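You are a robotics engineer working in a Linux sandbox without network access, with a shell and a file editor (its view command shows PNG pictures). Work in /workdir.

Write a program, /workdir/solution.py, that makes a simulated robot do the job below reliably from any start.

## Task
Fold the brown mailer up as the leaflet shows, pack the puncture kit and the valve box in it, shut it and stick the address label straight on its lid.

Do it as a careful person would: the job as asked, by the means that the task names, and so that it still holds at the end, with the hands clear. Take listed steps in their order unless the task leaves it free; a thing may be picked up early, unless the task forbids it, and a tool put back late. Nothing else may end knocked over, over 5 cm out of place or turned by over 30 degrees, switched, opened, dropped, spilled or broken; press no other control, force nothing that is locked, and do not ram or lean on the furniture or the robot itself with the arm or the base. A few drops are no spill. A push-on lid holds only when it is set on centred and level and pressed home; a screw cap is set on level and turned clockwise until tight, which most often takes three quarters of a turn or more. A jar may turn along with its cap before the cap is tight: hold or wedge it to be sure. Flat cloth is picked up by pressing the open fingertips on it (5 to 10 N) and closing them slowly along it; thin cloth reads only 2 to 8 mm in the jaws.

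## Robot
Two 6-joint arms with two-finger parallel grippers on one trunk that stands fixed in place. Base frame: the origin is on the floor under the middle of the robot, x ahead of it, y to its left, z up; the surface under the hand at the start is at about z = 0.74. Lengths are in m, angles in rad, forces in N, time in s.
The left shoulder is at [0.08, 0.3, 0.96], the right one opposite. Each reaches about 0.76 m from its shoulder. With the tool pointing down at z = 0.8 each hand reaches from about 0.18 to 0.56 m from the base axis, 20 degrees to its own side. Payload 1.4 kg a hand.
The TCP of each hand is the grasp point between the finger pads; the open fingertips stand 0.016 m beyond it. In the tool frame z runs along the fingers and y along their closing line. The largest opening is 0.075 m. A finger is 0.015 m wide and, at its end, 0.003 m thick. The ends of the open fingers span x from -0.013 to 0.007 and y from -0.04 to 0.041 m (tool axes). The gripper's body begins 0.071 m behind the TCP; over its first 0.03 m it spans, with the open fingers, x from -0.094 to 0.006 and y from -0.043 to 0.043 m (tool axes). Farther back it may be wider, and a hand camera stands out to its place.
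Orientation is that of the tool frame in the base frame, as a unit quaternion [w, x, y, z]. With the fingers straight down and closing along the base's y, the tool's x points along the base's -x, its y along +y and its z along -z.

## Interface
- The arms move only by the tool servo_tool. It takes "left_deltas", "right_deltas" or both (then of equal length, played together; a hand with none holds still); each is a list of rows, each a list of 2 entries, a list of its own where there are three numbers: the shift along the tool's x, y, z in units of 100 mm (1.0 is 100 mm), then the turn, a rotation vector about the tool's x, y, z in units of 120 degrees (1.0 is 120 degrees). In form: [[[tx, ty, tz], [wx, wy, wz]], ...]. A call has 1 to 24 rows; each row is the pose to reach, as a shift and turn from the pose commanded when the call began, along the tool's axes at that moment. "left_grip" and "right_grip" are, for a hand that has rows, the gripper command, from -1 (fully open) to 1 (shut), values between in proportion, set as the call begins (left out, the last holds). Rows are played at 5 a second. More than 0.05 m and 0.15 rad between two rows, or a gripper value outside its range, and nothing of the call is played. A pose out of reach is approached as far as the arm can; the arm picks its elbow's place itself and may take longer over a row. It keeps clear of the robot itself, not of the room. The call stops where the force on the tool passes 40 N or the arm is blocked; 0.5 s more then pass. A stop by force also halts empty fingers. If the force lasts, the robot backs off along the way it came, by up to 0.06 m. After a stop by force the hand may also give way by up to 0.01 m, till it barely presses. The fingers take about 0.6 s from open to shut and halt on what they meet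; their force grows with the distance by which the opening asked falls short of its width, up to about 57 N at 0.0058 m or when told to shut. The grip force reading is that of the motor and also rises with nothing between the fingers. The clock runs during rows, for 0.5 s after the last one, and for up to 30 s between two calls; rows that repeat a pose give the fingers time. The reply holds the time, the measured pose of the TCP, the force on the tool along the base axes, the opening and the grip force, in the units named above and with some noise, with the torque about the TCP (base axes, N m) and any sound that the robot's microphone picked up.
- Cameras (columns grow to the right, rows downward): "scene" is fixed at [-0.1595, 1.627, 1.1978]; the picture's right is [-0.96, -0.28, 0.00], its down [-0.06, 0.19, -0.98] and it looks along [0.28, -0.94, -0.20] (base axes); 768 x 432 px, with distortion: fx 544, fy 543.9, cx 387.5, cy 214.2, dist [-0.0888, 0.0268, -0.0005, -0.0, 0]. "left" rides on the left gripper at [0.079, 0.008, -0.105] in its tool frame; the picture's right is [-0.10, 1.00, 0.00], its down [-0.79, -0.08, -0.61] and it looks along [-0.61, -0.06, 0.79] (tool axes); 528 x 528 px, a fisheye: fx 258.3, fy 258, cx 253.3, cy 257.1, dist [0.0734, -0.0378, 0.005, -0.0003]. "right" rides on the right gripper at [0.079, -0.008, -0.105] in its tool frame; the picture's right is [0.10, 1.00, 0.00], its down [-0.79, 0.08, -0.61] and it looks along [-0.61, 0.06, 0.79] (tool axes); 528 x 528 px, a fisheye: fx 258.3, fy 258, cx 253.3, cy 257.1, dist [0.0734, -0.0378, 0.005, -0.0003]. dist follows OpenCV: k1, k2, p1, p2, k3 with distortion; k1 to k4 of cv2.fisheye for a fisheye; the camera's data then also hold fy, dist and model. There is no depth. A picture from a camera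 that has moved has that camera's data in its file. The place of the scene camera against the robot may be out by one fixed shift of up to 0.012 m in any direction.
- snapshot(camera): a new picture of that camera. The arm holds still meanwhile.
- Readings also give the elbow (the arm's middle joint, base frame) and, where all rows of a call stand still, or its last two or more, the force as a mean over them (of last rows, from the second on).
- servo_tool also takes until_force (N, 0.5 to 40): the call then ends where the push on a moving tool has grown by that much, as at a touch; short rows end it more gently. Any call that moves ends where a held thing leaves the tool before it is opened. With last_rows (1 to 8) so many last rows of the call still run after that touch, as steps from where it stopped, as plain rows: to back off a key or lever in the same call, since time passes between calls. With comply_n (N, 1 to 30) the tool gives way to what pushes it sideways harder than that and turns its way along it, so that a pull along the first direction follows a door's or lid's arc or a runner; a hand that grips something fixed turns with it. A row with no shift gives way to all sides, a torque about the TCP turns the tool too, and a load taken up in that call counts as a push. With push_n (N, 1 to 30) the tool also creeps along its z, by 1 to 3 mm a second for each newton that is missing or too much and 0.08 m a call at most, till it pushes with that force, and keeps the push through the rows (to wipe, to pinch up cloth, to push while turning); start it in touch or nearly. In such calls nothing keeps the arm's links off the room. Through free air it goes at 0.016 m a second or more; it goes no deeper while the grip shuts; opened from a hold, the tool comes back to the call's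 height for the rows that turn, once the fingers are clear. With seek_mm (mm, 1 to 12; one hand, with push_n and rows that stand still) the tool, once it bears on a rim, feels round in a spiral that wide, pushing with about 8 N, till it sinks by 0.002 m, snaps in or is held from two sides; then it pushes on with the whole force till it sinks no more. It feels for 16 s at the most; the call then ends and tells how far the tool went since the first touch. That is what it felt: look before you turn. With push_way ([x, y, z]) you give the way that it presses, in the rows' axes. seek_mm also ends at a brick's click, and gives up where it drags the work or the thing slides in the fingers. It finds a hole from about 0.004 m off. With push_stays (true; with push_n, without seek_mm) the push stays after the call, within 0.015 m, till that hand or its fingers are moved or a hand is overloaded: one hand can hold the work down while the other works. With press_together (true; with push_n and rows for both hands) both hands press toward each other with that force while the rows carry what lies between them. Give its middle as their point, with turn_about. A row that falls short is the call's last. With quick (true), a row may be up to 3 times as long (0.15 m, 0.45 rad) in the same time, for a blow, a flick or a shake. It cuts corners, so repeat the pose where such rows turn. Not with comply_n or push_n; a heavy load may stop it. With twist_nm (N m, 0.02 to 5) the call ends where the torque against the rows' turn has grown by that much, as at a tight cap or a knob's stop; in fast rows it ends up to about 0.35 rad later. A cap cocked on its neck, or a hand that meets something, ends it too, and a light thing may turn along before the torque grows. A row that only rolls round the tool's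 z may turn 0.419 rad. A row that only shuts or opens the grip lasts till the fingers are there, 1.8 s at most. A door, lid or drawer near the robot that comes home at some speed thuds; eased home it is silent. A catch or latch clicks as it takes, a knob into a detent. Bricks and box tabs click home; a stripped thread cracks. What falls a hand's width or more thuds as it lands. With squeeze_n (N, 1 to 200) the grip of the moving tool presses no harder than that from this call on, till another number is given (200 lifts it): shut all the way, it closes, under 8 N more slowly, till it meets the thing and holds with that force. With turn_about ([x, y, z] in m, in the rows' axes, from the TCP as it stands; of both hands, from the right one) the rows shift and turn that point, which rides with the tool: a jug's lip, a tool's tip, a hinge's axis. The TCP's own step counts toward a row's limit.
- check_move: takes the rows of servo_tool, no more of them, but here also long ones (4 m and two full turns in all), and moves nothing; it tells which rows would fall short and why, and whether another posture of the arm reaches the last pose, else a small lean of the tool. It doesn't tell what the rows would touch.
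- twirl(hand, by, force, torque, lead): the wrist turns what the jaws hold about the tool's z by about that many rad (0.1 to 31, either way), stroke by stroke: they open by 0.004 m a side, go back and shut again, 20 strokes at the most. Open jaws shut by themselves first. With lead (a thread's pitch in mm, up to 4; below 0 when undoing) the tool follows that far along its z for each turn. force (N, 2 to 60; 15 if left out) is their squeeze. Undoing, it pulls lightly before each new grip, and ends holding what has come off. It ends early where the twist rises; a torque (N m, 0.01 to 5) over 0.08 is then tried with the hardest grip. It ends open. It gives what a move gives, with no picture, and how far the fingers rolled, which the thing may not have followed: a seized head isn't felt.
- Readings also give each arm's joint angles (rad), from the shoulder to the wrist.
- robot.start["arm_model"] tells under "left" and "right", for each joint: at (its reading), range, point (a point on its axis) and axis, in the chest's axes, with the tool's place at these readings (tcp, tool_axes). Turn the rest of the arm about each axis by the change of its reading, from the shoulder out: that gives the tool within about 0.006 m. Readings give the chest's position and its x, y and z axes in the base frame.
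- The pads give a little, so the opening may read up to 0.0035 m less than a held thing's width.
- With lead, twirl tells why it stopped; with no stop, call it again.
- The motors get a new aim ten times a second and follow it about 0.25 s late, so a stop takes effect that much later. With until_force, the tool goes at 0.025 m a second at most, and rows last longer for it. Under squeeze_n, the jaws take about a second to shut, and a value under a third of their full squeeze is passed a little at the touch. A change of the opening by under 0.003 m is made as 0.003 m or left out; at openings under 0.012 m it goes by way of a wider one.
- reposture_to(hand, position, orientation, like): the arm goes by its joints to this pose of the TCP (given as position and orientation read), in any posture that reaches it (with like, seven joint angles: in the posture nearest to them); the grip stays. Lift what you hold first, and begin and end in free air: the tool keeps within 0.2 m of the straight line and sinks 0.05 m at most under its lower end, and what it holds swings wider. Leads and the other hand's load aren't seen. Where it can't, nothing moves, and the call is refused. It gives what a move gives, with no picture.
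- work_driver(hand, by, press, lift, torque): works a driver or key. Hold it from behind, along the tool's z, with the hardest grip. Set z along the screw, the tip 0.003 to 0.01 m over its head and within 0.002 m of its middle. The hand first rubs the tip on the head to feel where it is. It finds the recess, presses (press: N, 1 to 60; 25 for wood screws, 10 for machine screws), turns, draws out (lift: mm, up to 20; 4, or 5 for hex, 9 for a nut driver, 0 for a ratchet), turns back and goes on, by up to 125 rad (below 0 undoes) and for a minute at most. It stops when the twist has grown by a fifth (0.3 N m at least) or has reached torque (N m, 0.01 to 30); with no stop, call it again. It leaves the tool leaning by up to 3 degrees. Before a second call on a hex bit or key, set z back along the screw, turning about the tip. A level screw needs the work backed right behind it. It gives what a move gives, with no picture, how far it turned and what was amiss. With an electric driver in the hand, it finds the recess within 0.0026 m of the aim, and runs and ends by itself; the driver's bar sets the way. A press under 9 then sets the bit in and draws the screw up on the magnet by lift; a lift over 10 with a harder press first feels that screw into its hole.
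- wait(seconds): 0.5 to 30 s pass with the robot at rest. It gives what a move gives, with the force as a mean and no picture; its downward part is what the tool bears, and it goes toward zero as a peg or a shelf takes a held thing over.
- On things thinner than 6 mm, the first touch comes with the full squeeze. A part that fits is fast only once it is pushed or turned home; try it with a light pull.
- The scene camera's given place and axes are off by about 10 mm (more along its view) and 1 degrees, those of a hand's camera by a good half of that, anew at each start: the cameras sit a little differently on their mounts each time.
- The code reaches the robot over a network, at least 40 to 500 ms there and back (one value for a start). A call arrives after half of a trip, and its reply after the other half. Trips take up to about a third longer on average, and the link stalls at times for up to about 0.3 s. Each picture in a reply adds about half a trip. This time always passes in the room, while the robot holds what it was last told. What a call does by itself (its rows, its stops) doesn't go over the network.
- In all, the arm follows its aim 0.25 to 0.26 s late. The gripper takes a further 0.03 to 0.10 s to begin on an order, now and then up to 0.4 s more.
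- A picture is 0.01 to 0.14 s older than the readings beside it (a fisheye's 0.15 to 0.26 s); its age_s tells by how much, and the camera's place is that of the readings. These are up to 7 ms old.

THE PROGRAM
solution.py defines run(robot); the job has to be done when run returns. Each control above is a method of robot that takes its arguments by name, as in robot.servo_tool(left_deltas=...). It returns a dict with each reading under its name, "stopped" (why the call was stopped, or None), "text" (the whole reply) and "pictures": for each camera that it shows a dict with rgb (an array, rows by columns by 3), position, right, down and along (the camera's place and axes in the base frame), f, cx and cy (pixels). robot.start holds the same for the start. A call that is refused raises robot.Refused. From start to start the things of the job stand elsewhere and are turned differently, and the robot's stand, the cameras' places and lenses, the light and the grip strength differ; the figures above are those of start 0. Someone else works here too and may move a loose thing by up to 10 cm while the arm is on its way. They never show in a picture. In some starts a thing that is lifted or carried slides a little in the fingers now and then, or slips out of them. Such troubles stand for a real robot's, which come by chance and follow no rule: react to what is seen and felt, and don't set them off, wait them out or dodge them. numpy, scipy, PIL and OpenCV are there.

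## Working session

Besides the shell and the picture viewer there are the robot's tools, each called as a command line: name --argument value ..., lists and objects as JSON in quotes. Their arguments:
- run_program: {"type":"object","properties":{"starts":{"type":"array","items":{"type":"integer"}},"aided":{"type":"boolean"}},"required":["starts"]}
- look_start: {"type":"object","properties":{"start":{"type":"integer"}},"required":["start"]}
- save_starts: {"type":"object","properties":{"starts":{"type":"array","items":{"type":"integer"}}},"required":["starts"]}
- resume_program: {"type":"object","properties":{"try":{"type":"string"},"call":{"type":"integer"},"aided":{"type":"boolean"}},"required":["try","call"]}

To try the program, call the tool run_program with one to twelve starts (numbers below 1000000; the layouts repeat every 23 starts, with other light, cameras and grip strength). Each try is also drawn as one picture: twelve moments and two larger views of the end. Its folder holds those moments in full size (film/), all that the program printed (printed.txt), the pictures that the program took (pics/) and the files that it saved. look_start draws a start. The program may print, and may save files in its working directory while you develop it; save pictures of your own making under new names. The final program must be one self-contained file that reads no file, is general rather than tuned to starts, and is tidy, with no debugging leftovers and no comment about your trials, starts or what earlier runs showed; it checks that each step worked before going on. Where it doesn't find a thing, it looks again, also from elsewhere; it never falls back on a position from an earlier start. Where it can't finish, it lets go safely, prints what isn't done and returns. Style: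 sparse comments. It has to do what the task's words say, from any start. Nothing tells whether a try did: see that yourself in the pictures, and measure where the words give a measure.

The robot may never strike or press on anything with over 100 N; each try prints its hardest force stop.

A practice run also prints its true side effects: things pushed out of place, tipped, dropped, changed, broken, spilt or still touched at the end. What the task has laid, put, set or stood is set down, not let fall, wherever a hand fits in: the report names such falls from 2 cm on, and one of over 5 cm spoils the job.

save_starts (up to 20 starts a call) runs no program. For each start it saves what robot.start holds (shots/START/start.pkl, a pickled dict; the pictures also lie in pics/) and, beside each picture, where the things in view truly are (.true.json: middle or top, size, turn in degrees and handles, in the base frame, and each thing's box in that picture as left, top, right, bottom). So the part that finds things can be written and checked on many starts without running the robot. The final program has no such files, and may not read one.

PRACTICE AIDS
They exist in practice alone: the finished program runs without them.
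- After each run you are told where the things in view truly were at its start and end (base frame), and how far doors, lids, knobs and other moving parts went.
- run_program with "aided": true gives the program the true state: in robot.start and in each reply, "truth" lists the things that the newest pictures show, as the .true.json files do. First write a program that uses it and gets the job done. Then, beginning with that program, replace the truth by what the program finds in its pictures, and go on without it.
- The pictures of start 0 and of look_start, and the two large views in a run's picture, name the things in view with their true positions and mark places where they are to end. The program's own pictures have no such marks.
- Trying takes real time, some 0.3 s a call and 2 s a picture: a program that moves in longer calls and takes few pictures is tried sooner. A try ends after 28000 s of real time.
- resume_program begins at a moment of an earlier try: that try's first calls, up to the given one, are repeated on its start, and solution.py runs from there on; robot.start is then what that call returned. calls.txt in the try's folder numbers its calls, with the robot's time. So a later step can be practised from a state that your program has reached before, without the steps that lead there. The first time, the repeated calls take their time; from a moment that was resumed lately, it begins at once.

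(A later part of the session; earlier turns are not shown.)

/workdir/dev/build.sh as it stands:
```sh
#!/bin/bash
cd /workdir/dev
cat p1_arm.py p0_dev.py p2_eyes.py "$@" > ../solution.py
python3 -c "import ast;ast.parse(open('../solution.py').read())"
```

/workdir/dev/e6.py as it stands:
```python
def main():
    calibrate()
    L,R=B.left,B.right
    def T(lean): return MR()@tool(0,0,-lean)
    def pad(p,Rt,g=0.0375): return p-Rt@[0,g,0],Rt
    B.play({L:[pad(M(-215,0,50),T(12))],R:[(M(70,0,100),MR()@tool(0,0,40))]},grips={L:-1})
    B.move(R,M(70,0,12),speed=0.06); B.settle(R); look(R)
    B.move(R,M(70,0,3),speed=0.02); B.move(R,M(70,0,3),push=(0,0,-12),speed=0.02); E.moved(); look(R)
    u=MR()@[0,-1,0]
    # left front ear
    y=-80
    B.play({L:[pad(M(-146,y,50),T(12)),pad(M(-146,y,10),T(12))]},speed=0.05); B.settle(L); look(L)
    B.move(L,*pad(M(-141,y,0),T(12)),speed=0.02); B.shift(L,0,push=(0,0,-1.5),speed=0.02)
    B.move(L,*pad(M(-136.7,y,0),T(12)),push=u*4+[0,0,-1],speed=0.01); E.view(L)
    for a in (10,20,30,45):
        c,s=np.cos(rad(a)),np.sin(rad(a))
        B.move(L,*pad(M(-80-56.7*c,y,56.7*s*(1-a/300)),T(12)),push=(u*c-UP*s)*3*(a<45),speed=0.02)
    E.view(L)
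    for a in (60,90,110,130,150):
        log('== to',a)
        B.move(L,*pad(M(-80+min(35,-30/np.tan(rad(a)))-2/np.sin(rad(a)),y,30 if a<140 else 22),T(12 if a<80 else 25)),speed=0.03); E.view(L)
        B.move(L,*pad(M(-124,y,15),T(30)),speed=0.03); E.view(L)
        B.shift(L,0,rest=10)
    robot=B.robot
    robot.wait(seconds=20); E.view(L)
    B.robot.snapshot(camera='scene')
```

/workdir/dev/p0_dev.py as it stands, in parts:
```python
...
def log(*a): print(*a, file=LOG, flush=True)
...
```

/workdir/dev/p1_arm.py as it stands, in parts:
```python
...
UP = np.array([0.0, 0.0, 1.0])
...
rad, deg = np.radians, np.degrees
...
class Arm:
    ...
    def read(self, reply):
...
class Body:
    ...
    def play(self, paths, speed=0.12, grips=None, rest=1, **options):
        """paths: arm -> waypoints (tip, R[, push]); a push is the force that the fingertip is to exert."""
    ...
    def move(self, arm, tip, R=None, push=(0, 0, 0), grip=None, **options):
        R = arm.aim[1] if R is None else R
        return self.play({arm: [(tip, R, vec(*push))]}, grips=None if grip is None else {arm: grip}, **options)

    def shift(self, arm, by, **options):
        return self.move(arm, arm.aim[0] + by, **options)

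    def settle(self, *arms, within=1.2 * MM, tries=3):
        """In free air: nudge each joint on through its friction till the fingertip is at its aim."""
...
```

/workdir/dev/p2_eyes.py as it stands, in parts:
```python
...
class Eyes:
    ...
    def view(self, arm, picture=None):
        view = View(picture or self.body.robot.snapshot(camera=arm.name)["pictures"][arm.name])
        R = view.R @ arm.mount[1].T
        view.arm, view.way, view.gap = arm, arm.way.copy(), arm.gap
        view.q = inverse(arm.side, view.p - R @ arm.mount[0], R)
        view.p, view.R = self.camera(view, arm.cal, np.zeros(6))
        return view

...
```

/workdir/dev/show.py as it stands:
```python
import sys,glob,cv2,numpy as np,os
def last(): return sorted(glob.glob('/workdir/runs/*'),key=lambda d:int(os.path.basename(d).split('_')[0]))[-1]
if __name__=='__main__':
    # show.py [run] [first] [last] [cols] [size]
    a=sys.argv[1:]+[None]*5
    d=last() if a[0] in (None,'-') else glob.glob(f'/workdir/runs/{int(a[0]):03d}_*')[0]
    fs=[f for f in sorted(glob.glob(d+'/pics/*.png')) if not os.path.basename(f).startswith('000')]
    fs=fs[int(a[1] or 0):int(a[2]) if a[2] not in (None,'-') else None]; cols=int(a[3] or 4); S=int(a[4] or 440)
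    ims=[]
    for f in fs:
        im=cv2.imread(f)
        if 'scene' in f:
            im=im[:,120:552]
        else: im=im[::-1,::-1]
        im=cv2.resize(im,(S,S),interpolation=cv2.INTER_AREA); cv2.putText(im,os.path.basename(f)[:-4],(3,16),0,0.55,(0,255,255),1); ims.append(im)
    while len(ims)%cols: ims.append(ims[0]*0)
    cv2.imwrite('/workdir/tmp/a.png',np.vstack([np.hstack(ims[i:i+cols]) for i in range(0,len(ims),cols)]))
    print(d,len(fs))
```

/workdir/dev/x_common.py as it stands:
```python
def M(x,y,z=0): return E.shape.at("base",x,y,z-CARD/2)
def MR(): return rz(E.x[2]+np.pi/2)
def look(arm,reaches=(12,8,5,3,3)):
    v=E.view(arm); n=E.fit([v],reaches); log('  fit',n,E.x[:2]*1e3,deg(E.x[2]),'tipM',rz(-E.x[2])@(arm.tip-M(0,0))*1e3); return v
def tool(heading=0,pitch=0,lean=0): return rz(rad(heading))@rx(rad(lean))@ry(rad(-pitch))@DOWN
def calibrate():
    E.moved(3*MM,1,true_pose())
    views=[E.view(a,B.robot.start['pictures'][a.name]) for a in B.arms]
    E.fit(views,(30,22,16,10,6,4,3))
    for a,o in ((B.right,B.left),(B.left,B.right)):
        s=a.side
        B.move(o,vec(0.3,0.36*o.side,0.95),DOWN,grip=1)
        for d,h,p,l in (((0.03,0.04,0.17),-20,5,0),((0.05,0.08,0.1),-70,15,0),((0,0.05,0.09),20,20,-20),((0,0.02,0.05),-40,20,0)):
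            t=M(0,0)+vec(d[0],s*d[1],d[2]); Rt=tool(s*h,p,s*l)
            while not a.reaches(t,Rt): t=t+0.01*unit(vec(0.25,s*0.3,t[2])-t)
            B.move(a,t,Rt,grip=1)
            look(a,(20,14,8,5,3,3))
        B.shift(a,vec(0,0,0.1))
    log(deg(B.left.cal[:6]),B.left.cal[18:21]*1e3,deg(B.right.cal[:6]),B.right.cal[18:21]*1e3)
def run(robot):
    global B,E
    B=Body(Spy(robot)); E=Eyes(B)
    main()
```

View /workdir/tmp/a.png

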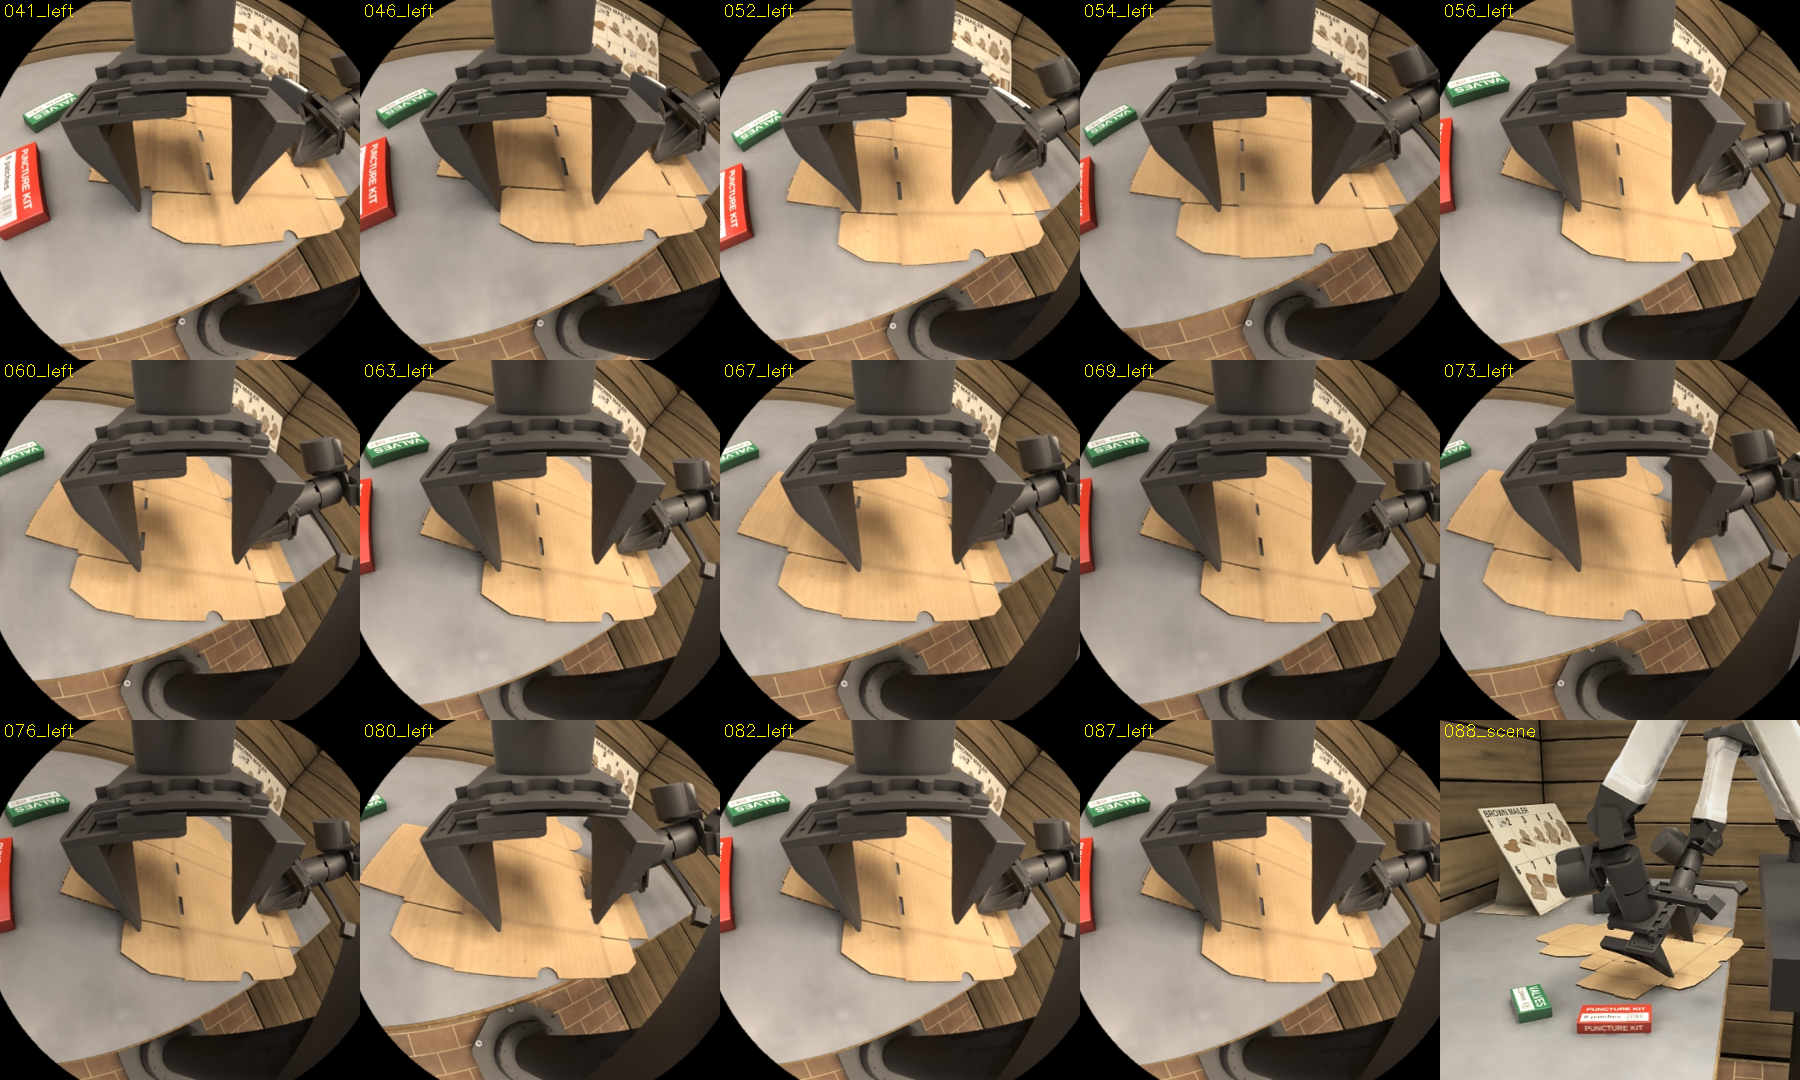

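```bash
cd /workdir/dev; python3 - <<'E'
s=open('e6.py').read()
a=s.index("    B.move(L,*pad(M(-136.7,y,0)"); b=s.index("    for a in (60,90")
s=s[:a]+'''    B.move(L,*pad(M(-136.7,y,0),T(12)),push=u*8+[0,0,-1],speed=0.01); E.view(L)
    def way(a,F):
        c,s=np.cos(rad(a)),np.sin(rad(a))
        return (*pad(M(-80-56.7*c,y,56.7*s),T(12)),(u*c-UP*s)*F)
    for aa in ((5,10,15),(20,25,30),(35,40,45)):
        B.play({L:[way(a,8 if a<35 else 5) for a in aa]},speed=0.04)
    E.view(L)
'''+s[b:]
open('e6.py','w').write(s)
E
./build.sh x_common.py e6.py
```

```text
(no output)
```

run_program --starts '[6]' --aided true

```text
start 6: the program ran to its end; ended at 135 s after 68 calls; force stops 0; side effects: spares box is still touched; picture: runs/013_start6/film.png
truly, at the start (base frame, m): brown mailer middle [0.34, 0.121, 0.741], turned -109.0 degrees; puncture kit middle [0.359, 0.399, 0.748], turned -168.0 degrees; brown mailer inside top [0.344, 0.12, 0.743], turned -109.0 degrees; valve box middle [0.493, 0.376, 0.748], turned 126.0 degrees; address label middle [0.512, -0.208, 0.815], turned -69.0 degrees; brown mailer right outer wall middle [0.304, 0.016, 0.741], turned to 0.0 degrees (shut 90.0, open 0.0); brown mailer right wall top middle [0.294, -0.013, 0.741], turned to 0.0 degrees (shut 90.0, open 0.0); brown mailer right front ear middle [0.223, 0.048, 0.741], turned to -0.0 degrees (shut 90.0, open 0.0); brown mailer right inner wall middle [0.285, -0.042, 0.741], turned to 0.0 degrees (shut 90.0, open 0.0); brown mailer left front ear middle [0.292, 0.251, 0.741], turned to -0.0 degrees (shut 90.0, open 0.0); brown mailer right back ear middle [0.389, -0.009, 0.741], turned to 0.0 degrees (shut 90.0, open 0.0); brown mailer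 front wall middle [0.256, 0.15, 0.741], turned to 0.0 degrees (shut 90.0, open 0.0); brown mailer left wall top middle [0.386, 0.255, 0.741], turned to 0.0 degrees (shut 90.0, open 0.0); brown mailer left outer wall middle [0.376, 0.226, 0.741], turned to 0.0 degrees (shut 90.0, open 0.0); brown mailer left inner wall middle [0.396, 0.284, 0.741], turned to 0.0 degrees (shut 90.0, open 0.0); brown mailer back wall middle [0.425, 0.092, 0.741], turned to -0.0 degrees (shut 90.0, open 0.0)
truly, at the end (base frame, m): brown mailer middle [0.339, 0.122, 0.741], turned -108.0 degrees; puncture kit middle [0.359, 0.399, 0.748], turned -168.0 degrees; brown mailer inside top [0.343, 0.121, 0.743], turned -108.0 degrees; valve box middle [0.493, 0.376, 0.748], turned 126.0 degrees; address label middle [0.512, -0.208, 0.815], turned -69.0 degrees; brown mailer right outer wall middle [0.305, 0.017, 0.742], turned to 0.0 degrees (shut 90.0, open 0.0); brown mailer left front ear middle [0.288, 0.251, 0.745], turned to 7.8 degrees (shut 90.0, open 0.0); brown mailer right wall top middle [0.295, -0.013, 0.742], turned to -0.0 degrees (shut 90.0, open 0.0); brown mailer left outer wall middle [0.373, 0.228, 0.741], turned to -0.0 degrees (shut 90.0, open 0.0); brown mailer right back ear middle [0.39, -0.007, 0.742], turned to 0.0 degrees (shut 90.0, open 0.0); brown mailer right inner wall middle [0.286, -0.042, 0.742], turned to -0.0 degrees (shut 90.0, open 0.0); brown mailer right front ear middle [0.223, 0.047, 0.742], turned to 0.0 degrees (shut 90.0, open 0.0); brown mailer left wall top middle [0.383, 0.257, 0.741], turned to -0.0 degrees (shut 90.0, open 0.0); brown mailer front wall middle [0.255, 0.149, 0.742], turned to 0.0 degrees (shut 90.0, open 0.0); brown mailer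 left inner wall middle [0.392, 0.286, 0.741], turned to 0.0 degrees (shut 90.0, open 0.0); brown mailer back wall middle [0.424, 0.095, 0.741], turned to 0.0 degrees (shut 90.0, open 0.0)
truly, parts that move: brown mailer right outer wall turns from 90 (shut) to 0 (open) degrees: 0 at the start, 0 to 0 on the way, 0 at the end; brown mailer right wall top turns from 90 (shut) to 0 (open) degrees: 0 at the start, 0 to 0 on the way, -0 at the end; brown mailer right front ear turns from 90 (shut) to 0 (open) degrees: -0 at the start, -0 to -0 on the way, 0 at the end; brown mailer right inner wall turns from 90 (shut) to 0 (open) degrees: 0 at the start, 0 to 0 on the way, -0 at the end; brown mailer left front ear turns from 90 (shut) to 0 (open) degrees: -0 at the start, -0 to 27.7 on the way, 7.8 at the end; brown mailer right back ear turns from 90 (shut) to 0 (open) degrees: 0 at the start, 0 to 0 on the way, 0 at the end; brown mailer front wall turns from 90 (shut) to 0 (open) degrees: 0 at the start, 0 to 0 on the way, 0 at the end; brown mailer left wall top turns from 90 (shut) to 0 (open) degrees: 0 at the start, 0 to 0 on the way, -0 at the end
```

```bash
cd /workdir; tail -n +46 runs/013_start6/log.txt | cut -c1-200 | grep -v 'snap left $'
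```

```text
33 l [-105.5  -80.     8.4] e [-1.2  0.   0.6] F [-0. -1.  2.] g 74.9 
34 l [-105.5  -79.9    7.4] e [-1.2  0.1 -0.4] F [-1.  1.  3.] g 74.9 
35 l [-98.3 -80.3   7.9] e [ 1.7 -0.3  0.1] F [-5.  2.  2.] g 74.9 
37 l [-95.9 -82.8  19.8] e [ 2.2 -2.8 -2.7] F [-5. -0. -1.] g 74.9 mailer=(339, 121, 741, -108, 0) front_ear_l=13
38 l [-91.1 -82.7  34. ] e [ 1.3 -2.7 -2.1] F [-4. -2. -0.] g 74.9 front_ear_l=28
39 l [-75.4 -80.3  44.9] e [ 8.  -0.3 -2.9] F [-0.  1. -2.] g 74.9 front_ear_l=8
== to 60
41 l [-60.7 -79.7  38.1] e [2.2 0.3 0.3] F [0. 0. 1.] g 74.9 
43 l [-91.1 -78.3  33. ] e [ 0.4  1.7 -0.8] F [-0. -2.  1.] g 74.9 
45 l [-91.2 -78.2  33. ] e [ 0.4  1.8 -0.7] F [ 1. -1.  1.] g 74.9 
== to 90
46 l [-46.5 -79.8  46.4] e [1.5 0.2 0.5] F [-1.  1.  0.] g 74.9 mailer=(339, 122, 741, -108, 0)
48 l [-92.2 -78.3  33.9] e [-0.7  1.7  0.2] F [ 1. -2. -0.] g 74.9 
50 l [-92.4 -78.2  33.9] e [-0.8  1.8  0.2] F [ 1. -2.  1.] g 74.9 
== to 110
51 l [-37.2 -80.   46.1] e [0.  0.  0.2] F [-1.  1.  0.] g 74.9 
53 l [-92.8 -78.5  34.4] e [-1.2  1.5  0.6] F [ 1. -1.  1.] g 74.9 
55 l [-92.9 -78.4  34.3] e [-1.3  1.6  0.5] F [ 1. -2. -0.] g 74.9 
== to 130
56 l [-22.4 -81.2  47.1] e [ 1.  -1.2  1.3] F [-1.  0. -0.] g 74.9 
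58 l [-92.  -78.6  33.9] e [-0.4  1.4  0.2] F [ 1. -1.  0.] g 74.9 
60 l [-92.  -78.4  33.9] e [-0.5  1.6  0.2] F [ 0. -2.  1.] g 74.9 
== to 150
61 l [-13.2 -80.7  37.7] e [ 1.8 -0.7 -0.2] F [-0.  1. -1.] g 74.9 
63 l [-91.5 -77.1  34.2] e [-0.   2.9  0.5] F [ 0. -1.  1.] g 74.9 
65 l [-91.6 -77.1  34.2] e [-0.   2.9  0.5] F [ 1. -0. -0.] g 74.9 
68 snap scene 
```

```bash
cd /workdir/dev; python3 - <<'E'
s=open('e6.py').read()
s=s.replace("((5,10,15),(20,25,30),(35,40,45))","((5,10,15),(20,25,30))")
s=s.replace('''    for a in (60,90,110,130,150):''','''    B.play({L:[pad(M(-146,y,25),T(12)),pad(M(-146,y,8),T(35))]},speed=0.05); B.settle(L); E.view(L)
    B.move(L,*pad(M(-143,y,0.5),T(35)),speed=0.02)
    B.move(L,*pad(M(-130,y,1),T(35)),speed=0.02); E.view(L)
    B.move(L,*pad(M(-118,y,12),T(35)),speed=0.02); E.view(L)
    for a in (45,60,75,90,110,130,150):''')
s=s.replace("T(12 if a<80 else 25)","T(35)").replace("M(-124,y,15),T(30)","M(-130 if a<70 else -120,y,8),T(35)")
open('e6.py','w').write(s)
E
./build.sh x_common.py e6.py
```

```text
(no output)
```

run_program --starts '[6]' --aided true

```text
start 6: the program ran to its end; ended at 162 s after 89 calls; force stops 0; side effects: spares box is still touched; picture: runs/014_start6/film.png
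truly, at the start (base frame, m): brown mailer middle [0.34, 0.121, 0.741], turned -109.0 degrees; puncture kit middle [0.359, 0.399, 0.748], turned -168.0 degrees; brown mailer inside top [0.344, 0.12, 0.743], turned -109.0 degrees; valve box middle [0.493, 0.376, 0.748], turned 126.0 degrees; address label middle [0.512, -0.208, 0.815], turned -69.0 degrees; brown mailer right outer wall middle [0.304, 0.016, 0.741], turned to 0.0 degrees (shut 90.0, open 0.0); brown mailer right wall top middle [0.294, -0.013, 0.741], turned to 0.0 degrees (shut 90.0, open 0.0); brown mailer right front ear middle [0.223, 0.048, 0.741], turned to -0.0 degrees (shut 90.0, open 0.0); brown mailer right inner wall middle [0.285, -0.042, 0.741], turned to 0.0 degrees (shut 90.0, open 0.0); brown mailer left front ear middle [0.292, 0.251, 0.741], turned to -0.0 degrees (shut 90.0, open 0.0); brown mailer right back ear middle [0.389, -0.009, 0.741], turned to 0.0 degrees (shut 90.0, open 0.0); brown mailer front wall middle [0.256, 0.15, 0.741], turned to 0.0 degrees (shut 90.0, open 0.0); brown mailer left wall top middle [0.386, 0.255, 0.741], turned to 0.0 degrees (shut 90.0, open 0.0); brown mailer left outer wall middle [0.376, 0.226, 0.741], turned to 0.0 degrees (shut 90.0, open 0.0); brown mailer left inner wall middle [0.396, 0.284, 0.741], turned to 0.0 degrees (shut 90.0, open 0.0); brown mailer back wall middle [0.425, 0.092, 0.741], turned to -0.0 degrees (shut 90.0, open 0.0)
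truly, at the end (base frame, m): brown mailer middle [0.338, 0.122, 0.741], turned -107.0 degrees; puncture kit middle [0.359, 0.399, 0.748], turned -168.0 degrees; brown mailer inside top [0.342, 0.121, 0.743], turned -107.0 degrees; valve box middle [0.493, 0.376, 0.748], turned 126.0 degrees; address label middle [0.512, -0.208, 0.815], turned -69.0 degrees; brown mailer left front ear middle [0.281, 0.231, 0.768], turned to 74.5 degrees (shut 90.0, open 0.0); brown mailer right outer wall middle [0.305, 0.016, 0.742], turned to 0.7 degrees (shut 90.0, open 0.0); brown mailer right wall top middle [0.296, -0.013, 0.742], turned to -0.0 degrees (shut 90.0, open 0.0); brown mailer left outer wall middle [0.371, 0.228, 0.741], turned to -0.0 degrees (shut 90.0, open 0.0); brown mailer right inner wall middle [0.286, -0.042, 0.743], turned to -0.0 degrees (shut 90.0, open 0.0); brown mailer right front ear middle [0.222, 0.046, 0.742], turned to 0.7 degrees (shut 90.0, open 0.0); brown mailer right back ear middle [0.39, -0.007, 0.742], turned to 0.7 degrees (shut 90.0, open 0.0); brown mailer left wall top middle [0.381, 0.257, 0.741], turned to -0.0 degrees (shut 90.0, open 0.0); brown mailer front wall middle [0.254, 0.148, 0.742], turned to 0.0 degrees (shut 90.0, open 0.0); brown mailer left inner wall middle [0.39, 0.286, 0.741], turned to 0.0 degrees (shut 90.0, open 0.0); brown mailer back wall middle [0.423, 0.095, 0.741], turned to 0.0 degrees (shut 90.0, open 0.0)
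truly, parts that move: brown mailer right outer wall turns from 90 (shut) to 0 (open) degrees: 0 at the start, 0 to 0.7 on the way, 0.7 at the end; brown mailer right wall top turns from 90 (shut) to 0 (open) degrees: 0 at the start, 0 to 0 on the way, -0 at the end; brown mailer right front ear turns from 90 (shut) to 0 (open) degrees: -0 at the start, -0 to 0.7 on the way, 0.7 at the end; brown mailer right inner wall turns from 90 (shut) to 0 (open) degrees: 0 at the start, 0 to 0 on the way, -0 at the end; brown mailer left front ear turns from 90 (shut) to 0 (open) degrees: -0 at the start, -0 to 144 on the way, 74.5 at the end; brown mailer right back ear turns from 90 (shut) to 0 (open) degrees: 0 at the start, 0 to 0.7 on the way, 0.7 at the end; brown mailer front wall turns from 90 (shut) to 0 (open) degrees: 0 at the start, 0 to 0 on the way, 0 at the end; brown mailer left wall top turns from 90 (shut) to 0 (open) degrees: 0 at the start, 0 to 0 on the way, -0 at the end
```

```bash
cd /workdir; tail -n +46 runs/014_start6/log.txt | cut -c1-200 | grep -v 'snap left $'; python3 dev/show.py - 12 - 6 300
```

```text
34 l [-110.   -76.8   18.4] e [-0.6  3.2  0.6] F [-1. -1. -1.] g 74.9 
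  fit 74 [339.8 127.8] -107.00540805531902 tipM [-110.9  -76.9   18.4]
36 l [-105.1  -79.9    7.9] e [-0.8  0.1  0.1] F [-1.  1.  3.] g 74.9 
37 l [-105.2  -80.     7.8] e [-0.9 -0.   0.1] F [-1.  0.  2.] g 74.9 
38 l [-98.1 -80.1   8.3] e [ 1.9 -0.1  0.5] F [-5.  1.  1.] g 74.9 
40 l [-95.  -83.6  23. ] e [ 3.1 -3.6  0.5] F [-4.  1. -1.] g 74.9 mailer=(338, 121, 742, -108, 0) front_ear_l=15
41 l [-90.7 -83.6  34.2] e [ 1.7 -3.6 -1.9] F [-4. -1.  0.] g 74.9 mailer=(338, 121, 741, -108, 0) front_ear_l=27
43 l [-117.4  -77.9   29.1] e [-2.1  2.1 -0.4] F [ 2. -3.  0.] g 74.9 front_ear_l=8
44 l [-114.5  -81.4   28.9] e [ 0.8 -1.4 -0.6] F [-1.  0.  1.] g 74.9 
45 l [-114.8  -79.8   29.9] e [0.5 0.2 0.4] F [ 1. -0. -2.] g 74.9 
47 l [-110.8  -81.8   22.4] e [ 1.5 -1.8  0.3] F [-1. -0.  1.] g 74.9 
48 l [-100.7  -81.5   22.8] e [-1.4 -1.5  0.3] F [-2.  2. -1.] g 74.9 
50 l [-91.  -79.2  32.9] e [-3.7  0.8 -0.6] F [-3.  2. -2.] g 74.9 mailer=(338, 121, 742, -108, 0) front_ear_l=25
== to 45
52 l [-86.6 -78.3  49.1] e [-4.5  1.7 -2.4] F [-1.  1. -2.] g 74.9 mailer=(338, 121, 742, -108, 1) outer_r=1 front_ear_l=39 front_ear_r=1 back_ear_r=1
54 l [-99.8 -80.3  31.3] e [-0.5 -0.3  1.8] F [ 1. -1.  1.] g 74.9 mailer=(338, 121, 741, -108, 0) front_ear_l=17
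56 l [-99.9 -80.1  31.4] e [-0.6 -0.1  1.8] F [ 0. -1.  2.] g 74.9 
== to 60
57 l [-72.5 -80.1  49.4] e [-3.6 -0.1 -2.1] F [-2.  2. -2.] g 74.9 mailer=(338, 121, 742, -108, 0) front_ear_l=52
59 l [-99.9 -78.4  29.5] e [-0.6  1.6 -0. ] F [ 2. -2. -1.] g 74.9 mailer=(338, 121, 741, -108, 0) front_ear_l=24
61 l [-99.9 -78.3  29.5] e [-0.6  1.7  0. ] F [ 0. -1.  2.] g 74.9 
== to 75
62 l [-63.4 -80.7  50.4] e [-4.1 -0.7 -1.1] F [-3.  2. -2.] g 74.9 mailer=(338, 121, 742, -108, 0) front_ear_l=62
64 l [-88.4 -80.7  30.3] e [ 0.9 -0.7  0.8] F [ 2. -2.  1.] g 74.9 mailer=(338, 121, 741, -108, 0) front_ear_l=30
66 l [-88.5 -80.5  30.3] e [ 0.8 -0.5  0.8] F [ 1. -1.  1.] g 74.9 
== to 90
67 l [-56.  -80.4  49.8] e [-4.7 -0.4 -1.7] F [-2.  1. -2.] g 74.9 mailer=(338, 121, 742, -107, 1) front_ear_l=73
69 l [-88.  -79.2  30.8] e [1.3 0.8 1.3] F [ 1. -2. -0.] g 74.9 mailer=(338, 121, 741, -107, 0) front_ear_l=35
71 l [-88.1 -79.1  30.7] e [1.2 0.9 1.2] F [ 1. -2.  0.] g 74.9 
== to 110
72 l [-44.6 -80.   49. ] e [-4.1  0.  -2.5] F [-2.  1. -1.] g 74.9 mailer=(338, 122, 742, -107, 0) front_ear_l=98
74 l [-88.4 -78.5  31.3] e [0.8 1.5 1.8] F [ 1. -2.  1.] g 74.9 mailer=(338, 122, 741, -107, 0) front_ear_l=49
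76 l [-88.6 -78.3  31.3] e [0.7 1.7 1.8] F [ 1. -2. -0.] g 74.9 
== to 130
77 l [-31.5 -79.8  50. ] e [-4.8  0.2 -1.5] F [-3.  2. -0.] g 74.9 mailer=(338, 122, 742, -107, 0) front_ear_l=122
79 l [-89.  -77.9  29.9] e [0.3 2.1 0.4] F [ 1. -2.  1.] g 74.9 mailer=(338, 122, 741, -107, 0) front_ear_l=62
81 l [-89.1 -77.8  29.9] e [0.2 2.2 0.4] F [ 2. -2.  1.] g 74.9 
== to 150
82 l [-22.7 -80.3  41.5] e [-4.4 -0.3 -2. ] F [-2.  0. -0.] g 74.9 front_ear_l=144
84 l [-87.9 -77.9  30.4] e [1.4 2.1 0.9] F [ 2. -2.  0.] g 74.9 front_ear_l=74
86 l [-88.1 -77.8  30.4] e [1.2 2.2 0.9] F [ 1. -1.  1.] g 74.9 
89 snap scene 
/workdir/runs/014_start6 20
```

View /workdir/tmp/a.png

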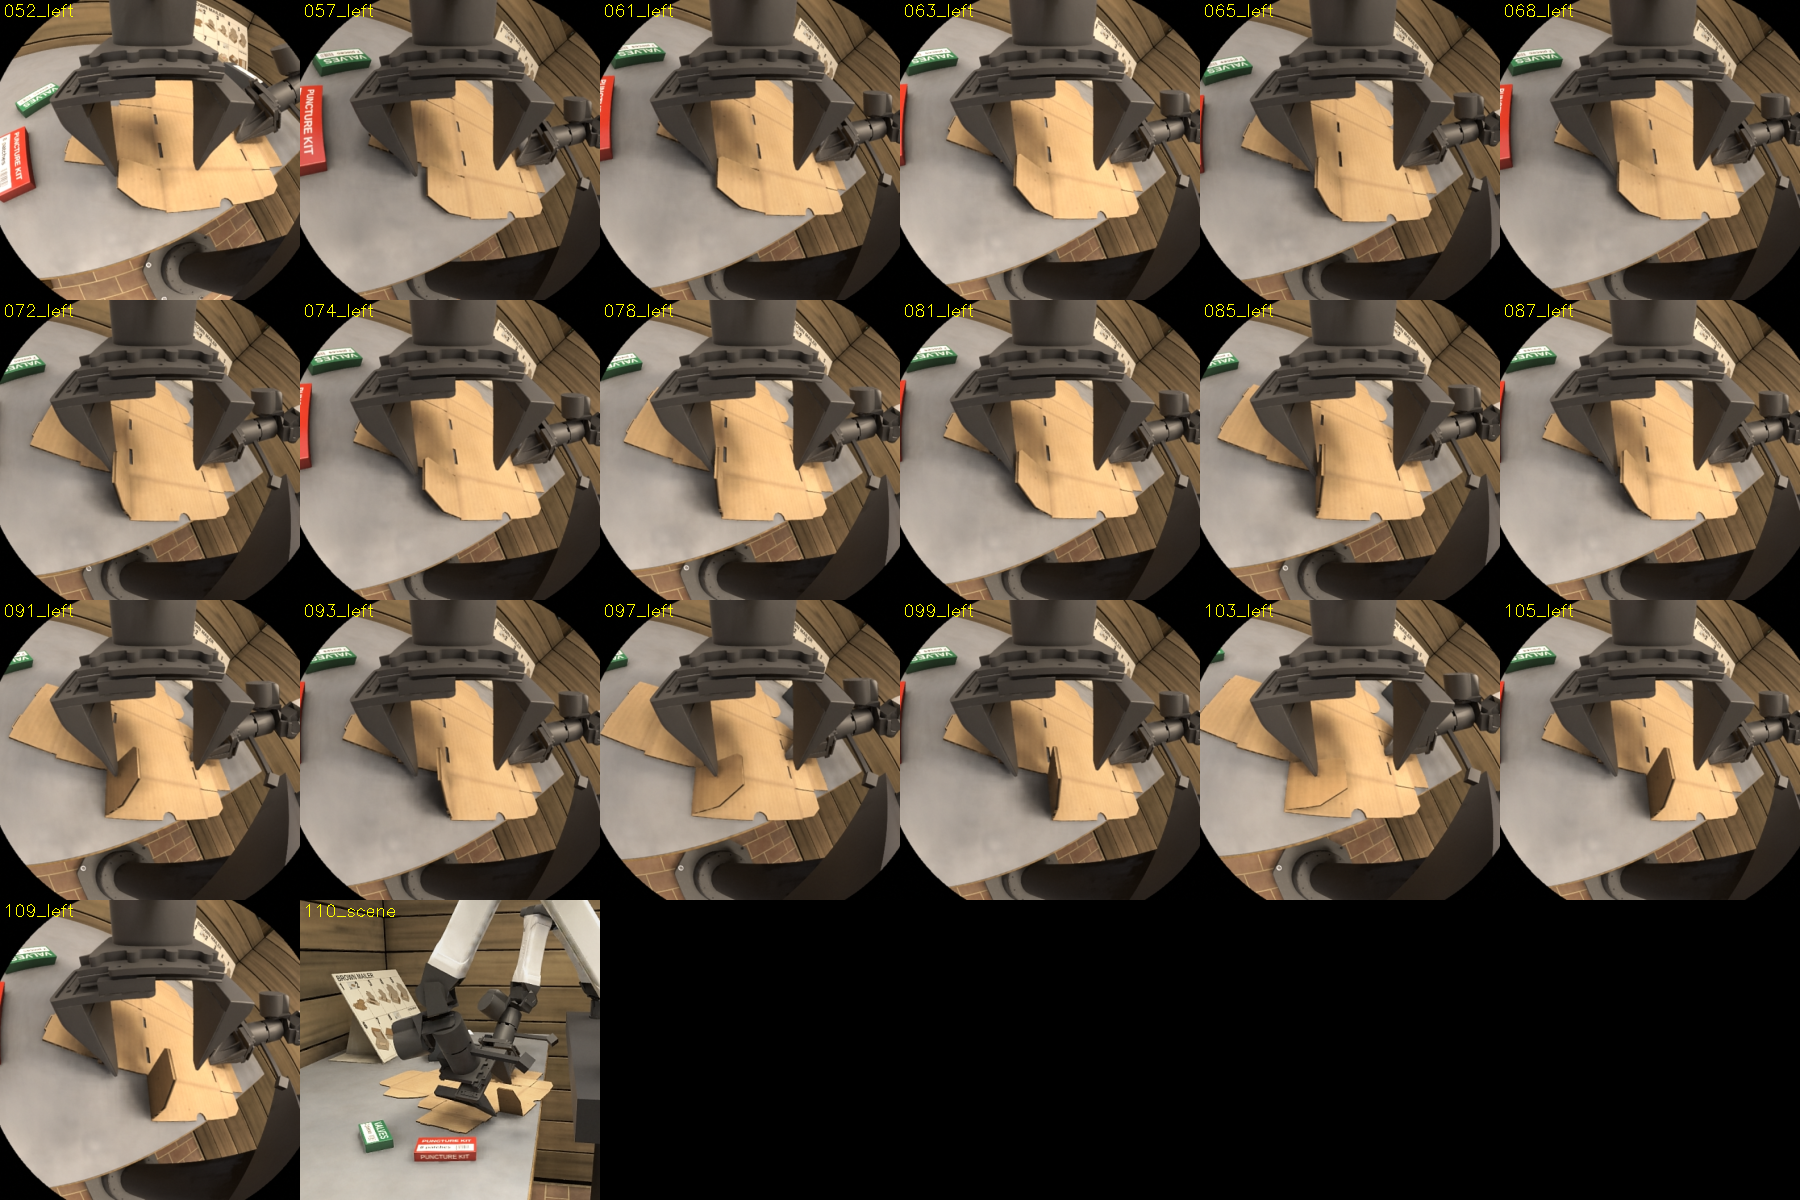

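```bash
cd /workdir/dev
python3 - <<'E'
s=open('e6.py').read()
a=s.index("    for a in (45,60,75")
s=s[:a]+'''    def back(): B.move(L,*pad(M(-120,y,12),T(35)),speed=0.05); log('released')
    B.move(L,*pad(M(-68,y,30),T(35)),speed=0.04); back()
    B.move(L,*pad(M(-68,y,30),T(35)),speed=0.04); B.robot.wait(seconds=30); B.robot.wait(seconds=30); B.shift(L,0); back()
    B.play({L:[pad(M(-68,y,30),T(35)),pad(M(-50,y,28),T(25)),pad(M(-40,y,15),T(15))]},speed=0.04)
    B.move(L,*pad(M(-40,y,8),T(15)),speed=0.02); E.view(L)
    B.move(L,*pad(M(-40,y,6),T(15)),push=(0,0,-4),speed=0.02); E.view(L)
    B.play({L:[pad(M(-50,y,28),T(25)),pad(M(-68,y,30),T(35))]},speed=0.04); back(); E.view(L)
    B.play({L:[pad(M(-68,y,30),T(35)),pad(M(-50,y,28),T(25)),pad(M(-40,y,15),T(15))]},speed=0.04)
    B.move(L,*pad(M(-40,y,6),T(15)),push=(0,0,-15),speed=0.02); E.view(L)
    B.move(L,*pad(M(-70,y,6),T(15)),push=(0,0,-15),speed=0.02); E.view(L)
    B.play({L:[pad(M(-60,y,28),T(25)),pad(M(-68,y,30),T(35))]},speed=0.04); back(); E.view(L)
'''
open('e7.py','w').write(s)
E
./build.sh x_common.py e7.py
```

```text
(no output)
```

run_program --starts '[6]' --aided true

```text
start 6: the program ran to its end; ended at 177 s after 72 calls; force stops 0; side effects: spares box is still touched; picture: runs/015_start6/film.png
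truly, at the start (base frame, m): brown mailer middle [0.34, 0.121, 0.741], turned -109.0 degrees; puncture kit middle [0.359, 0.399, 0.748], turned -168.0 degrees; brown mailer inside top [0.344, 0.12, 0.743], turned -109.0 degrees; valve box middle [0.493, 0.376, 0.748], turned 126.0 degrees; address label middle [0.512, -0.208, 0.815], turned -69.0 degrees; brown mailer right outer wall middle [0.304, 0.016, 0.741], turned to 0.0 degrees (shut 90.0, open 0.0); brown mailer right wall top middle [0.294, -0.013, 0.741], turned to 0.0 degrees (shut 90.0, open 0.0); brown mailer right front ear middle [0.223, 0.048, 0.741], turned to -0.0 degrees (shut 90.0, open 0.0); brown mailer right inner wall middle [0.285, -0.042, 0.741], turned to 0.0 degrees (shut 90.0, open 0.0); brown mailer left front ear middle [0.292, 0.251, 0.741], turned to -0.0 degrees (shut 90.0, open 0.0); brown mailer right back ear middle [0.389, -0.009, 0.741], turned to 0.0 degrees (shut 90.0, open 0.0); brown mailer front wall middle [0.256, 0.15, 0.741], turned to 0.0 degrees (shut 90.0, open 0.0); brown mailer left wall top middle [0.386, 0.255, 0.741], turned to 0.0 degrees (shut 90.0, open 0.0); brown mailer left outer wall middle [0.376, 0.226, 0.741], turned to 0.0 degrees (shut 90.0, open 0.0); brown mailer left inner wall middle [0.396, 0.284, 0.741], turned to 0.0 degrees (shut 90.0, open 0.0); brown mailer back wall middle [0.425, 0.092, 0.741], turned to -0.0 degrees (shut 90.0, open 0.0)
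truly, at the end (base frame, m): brown mailer middle [0.339, 0.122, 0.741], turned -108.0 degrees; puncture kit middle [0.359, 0.399, 0.748], turned -168.0 degrees; brown mailer inside top [0.343, 0.121, 0.743], turned -108.0 degrees; valve box middle [0.493, 0.376, 0.748], turned 126.0 degrees; address label middle [0.512, -0.208, 0.815], turned -69.0 degrees; brown mailer right outer wall middle [0.305, 0.017, 0.742], turned to 0.0 degrees (shut 90.0, open 0.0); brown mailer left front ear middle [0.278, 0.22, 0.768], turned to 102.4 degrees (shut 90.0, open 0.0); brown mailer right wall top middle [0.295, -0.013, 0.742], turned to -0.0 degrees (shut 90.0, open 0.0); brown mailer right back ear middle [0.39, -0.007, 0.742], turned to 0.0 degrees (shut 90.0, open 0.0); brown mailer right inner wall middle [0.286, -0.042, 0.742], turned to -0.0 degrees (shut 90.0, open 0.0); brown mailer left outer wall middle [0.373, 0.228, 0.742], turned to 0.0 degrees (shut 90.0, open 0.0); brown mailer right front ear middle [0.223, 0.047, 0.742], turned to 0.0 degrees (shut 90.0, open 0.0); brown mailer left wall top middle [0.382, 0.257, 0.742], turned to -0.0 degrees (shut 90.0, open 0.0); brown mailer front wall middle [0.255, 0.149, 0.741], turned to 0.0 degrees (shut 90.0, open 0.0); brown mailer left inner wall middle [0.392, 0.286, 0.742], turned to -0.0 degrees (shut 90.0, open 0.0); brown mailer back wall middle [0.424, 0.095, 0.741], turned to 0.0 degrees (shut 90.0, open 0.0)
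truly, parts that move: brown mailer right outer wall turns from 90 (shut) to 0 (open) degrees: 0 at the start, 0 to 0 on the way, 0 at the end; brown mailer right wall top turns from 90 (shut) to 0 (open) degrees: 0 at the start, 0 to 0 on the way, -0 at the end; brown mailer right front ear turns from 90 (shut) to 0 (open) degrees: -0 at the start, -0 to -0 on the way, 0 at the end; brown mailer right inner wall turns from 90 (shut) to 0 (open) degrees: 0 at the start, 0 to 0 on the way, -0 at the end; brown mailer left front ear turns from 90 (shut) to 0 (open) degrees: -0 at the start, -0 to 172 on the way, 102.4 at the end; brown mailer right back ear turns from 90 (shut) to 0 (open) degrees: 0 at the start, 0 to 0 on the way, 0 at the end; brown mailer front wall turns from 90 (shut) to 0 (open) degrees: 0 at the start, 0 to 0 on the way, 0 at the end; brown mailer left wall top turns from 90 (shut) to 0 (open) degrees: 0 at the start, 0 to 0 on the way, -0 at the end
```

```bash
cd /workdir; tail -n +58 runs/015_start6/log.txt | cut -c1-200 | grep -v 'snap left $'
```

```text
45 l [-111.3  -81.7   21.9] e [ 1.  -1.7 -0.1] F [-1.  0.  1.] g 74.9 
46 l [-99.8 -81.5  21.8] e [-0.6 -1.5 -0.8] F [-1.  2. -3.] g 74.9 front_ear_l=9
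48 l [-89.8 -81.1  31.9] e [-2.5 -1.1 -1.6] F [-3.  1. -2.] g 74.9 mailer=(339, 121, 742, -108, 0) front_ear_l=26
49 snap left mailer=(339, 121, 741, -108, 0)
50 l [-42.9 -79.9  47.9] e [-5.6  0.1 -3.6] F [-2.  1. -0.] g 74.9 front_ear_l=102
51 l [-89.4 -80.   35. ] e [-0.1 -0.   1.5] F [ 1. -1.  0.] g 74.9 front_ear_l=50
released
52 l [-40.7 -81.   49.7] e [-3.4 -1.  -1.8] F [-3.  2. -0.] g 74.9 front_ear_l=106
55 l [-39.3 -81.9  50.4] e [-2.  -1.9 -1.1] F [-1.  1. -0.] g 74.9 mailer=(339, 122, 741, -108, 0) front_ear_l=109
56 l [-87.7 -79.9  33.3] e [ 1.6  0.1 -0.2] F [ 2. -2.  1.] g 74.9 front_ear_l=64
released
57 l [ -4.6 -81.5  25.3] e [-0.9 -1.5  0.6] F [-1. -1.  2.] g 74.9 front_ear_l=160
58 l [ -3.9 -81.3  17.9] e [-0.1 -1.3  0.2] F [-0. -0.  2.] g 74.9 front_ear_l=172
60 l [ -4.  -81.6  17.4] e [-0.2 -1.6  1.7] F [-1.  1.  8.] g 74.9 
62 l [-38.1 -80.7  51.9] e [-0.8 -0.7  0.4] F [ 1. -2.  0.] g 74.9 front_ear_l=109
63 l [-88.  -80.3  33.3] e [ 1.2 -0.3 -0.2] F [ 2. -2.  0.] g 74.9 front_ear_l=97
released
65 l [ -5.  -82.5  24.4] e [-1.2 -2.5 -0.3] F [-1.  0.  1.] g 74.9 front_ear_l=162
66 l [ -5.  -83.2  16.5] e [-1.2 -3.2  0.8] F [ 0.  0. 17.] g 74.6 front_ear_l=172
68 l [-16.1 -83.7  18.1] e [17.7 -3.7  2.4] F [ 4. -1. 10.] g 74.6 
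70 l [-36.5 -81.1  50.9] e [ 0.8 -1.1 -0.6] F [ 1. -1.  0.] g 74.9 front_ear_l=113
71 l [-88.7 -80.6  33.4] e [ 0.6 -0.6 -0.1] F [ 2. -1.  0.] g 74.9 front_ear_l=102
released
```

```bash
cd /workdir/dev
cat lay.py; cat geo.py | head -60
```

```text
from geo import *
ims=[]
for s in range(20):
    seen={}
    for c in ['scene','left','right']:
        for t in json.load(open(f'../shots/{s}/pics/000_{c}.true.json'))['things']: seen[t['name']]=t
    k=0.003; W,H=400,320
    out=None
    for c in ('right','left'):
        im,cam=load(f'../shots/{s}/pics/000_{c}')
        im[300:]=0
        w=warp(im,cam,[0.96,0.6,0.74],[0,-k,0],[-k,0,0],W,H)
        out=w if out is None else np.where((np.arange(W)[None,:,None]<110)&(w.max(2,keepdims=True)>20),w,out)
    def px(p): return (int((0.6-p[1])/k),int((0.96-p[0])/k))
    for x in (0.1,0.2,0.3,0.4,0.5,0.6): cv2.line(out,px((x,0.6)),px((x,-0.6)),(255,255,0),1) if x in (0.2,) else cv2.line(out,px((x,0.6)),px((x,0.56)),(255,255,0),1)
    for y in (0.3,-0.3): cv2.circle(out,px((0.06,y)),4,(0,0,255),-1); cv2.circle(out,px((0.06,y)),int(0.47/k),(0,0,255),1)
    l=seen['address label']; R=Rz(l['yaw']); c=np.array(l['centre'])+R@[0,0.026,0]
    cv2.polylines(out,[np.array([px(c+R@[a*.06,b*.059,0]) for a,b in ((1,1),(1,-1),(-1,-1),(-1,1))])],True,(0,255,0),1)
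    cv2.putText(out,str(s),(5,20),0,0.7,(0,255,255),2); ims.append(out)
cv2.imwrite('../tmp/a.png',np.vstack([np.hstack(ims[i:i+5]) for i in range(0,20,5)]))
_,a=load('../shots/1/pics/000_scene')
for uv in ([(1441-935)/1.151,(826-497)/1.151],[(1687-935)/1.151,(857-497)/1.151],[(1441-935)/1.151,(872-497)/1.151]):
    pass
import numpy as np, cv2, json, pickle
from scipy.spatial.transform import Rotation as Rot
def q2R(q): return Rot.from_quat([q[1],q[2],q[3],q[0]]).as_matrix()
DOWN=np.diag([-1.,1,-1])
def Rz(a): return Rot.from_euler('z',a,degrees=True).as_matrix()
def Ry(a): return Rot.from_euler('y',a,degrees=True).as_matrix()
def Rx(a): return Rot.from_euler('x',a,degrees=True).as_matrix()
class Cam:
    def __init__(s,j):
        s.p=np.array(j['position'],float); R=np.array([j['right'],j['down'],j['along']],float).T
        u,_,v=np.linalg.svd(R); s.R=u@v
        s.f=np.array([j['f'],j.get('fy',j['f'])]); s.c=np.array([j['cx'],j['cy']]); s.k=np.array(j['dist'],float); s.model=j['model']
    def proj(s,P):
        X=(np.atleast_2d(P)-s.p)@s.R
        if s.model=='fisheye':
            r=np.hypot(X[:,0],X[:,1]); th=np.arctan2(r,X[:,2]); t2=th*th
            d=th*(1+t2*(s.k[0]+t2*(s.k[1]+t2*(s.k[2]+t2*s.k[3]))))
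            return X[:,:2]*(d/np.maximum(r,1e-12))[:,None]*s.f+s.c
        K=np.array([[s.f[0],0,s.c[0]],[0,s.f[1],s.c[1]],[0,0,1]])
        return cv2.projectPoints(X,np.zeros(3),np.zeros(3),K,s.k)[0][:,0]
    def ray(s,uv):
        m=(np.atleast_2d(uv)-s.c)/s.f
        if s.model=='fisheye':
            d=np.hypot(m[:,0],m[:,1]); th=d.copy()
            for _ in range(12):
                t2=th*th; th=d/(1+t2*(s.k[0]+t2*(s.k[1]+t2*(s.k[2]+t2*s.k[3]))))
            v=np.c_[m*(np.sin(th)/np.maximum(d,1e-12))[:,None],np.cos(th)]
        else:
            m=cv2.undistortPoints(m.reshape(-1,1,2).astype(float),np.eye(3),s.k)[:,0]
            v=np.c_[m,np.ones(len(m))]; v/=np.linalg.norm(v,axis=1)[:,None]
        return v@s.R.T
    def onz(s,uv,z):
        v=s.ray(uv); return s.p+v*((z-s.p[2])/v[:,2])[:,None]
def load(path):
    return cv2.imread(path+'.png'),Cam(json.load(open(path+'.json')))
def warp(im,cam,o,ex,ey,w,h):
    X,Y=np.meshgrid(np.arange(w),np.arange(h))
    P=np.array(o)+X.reshape(-1,1)*np.array(ex)+Y.reshape(-1,1)*np.array(ey)
    uv=cam.proj(P).astype(np.float32).reshape(h,w,2)
    return cv2.remap(im,uv[...,0],uv[...,1],cv2.INTER_CUBIC)
def tri(rays):
    A=np.zeros((3,3)); b=np.zeros(3)
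    for p,v in rays:
        M=np.eye(3)-np.outer(v,v); A+=M; b+=M@p
    return np.linalg.solve(A,b)
```

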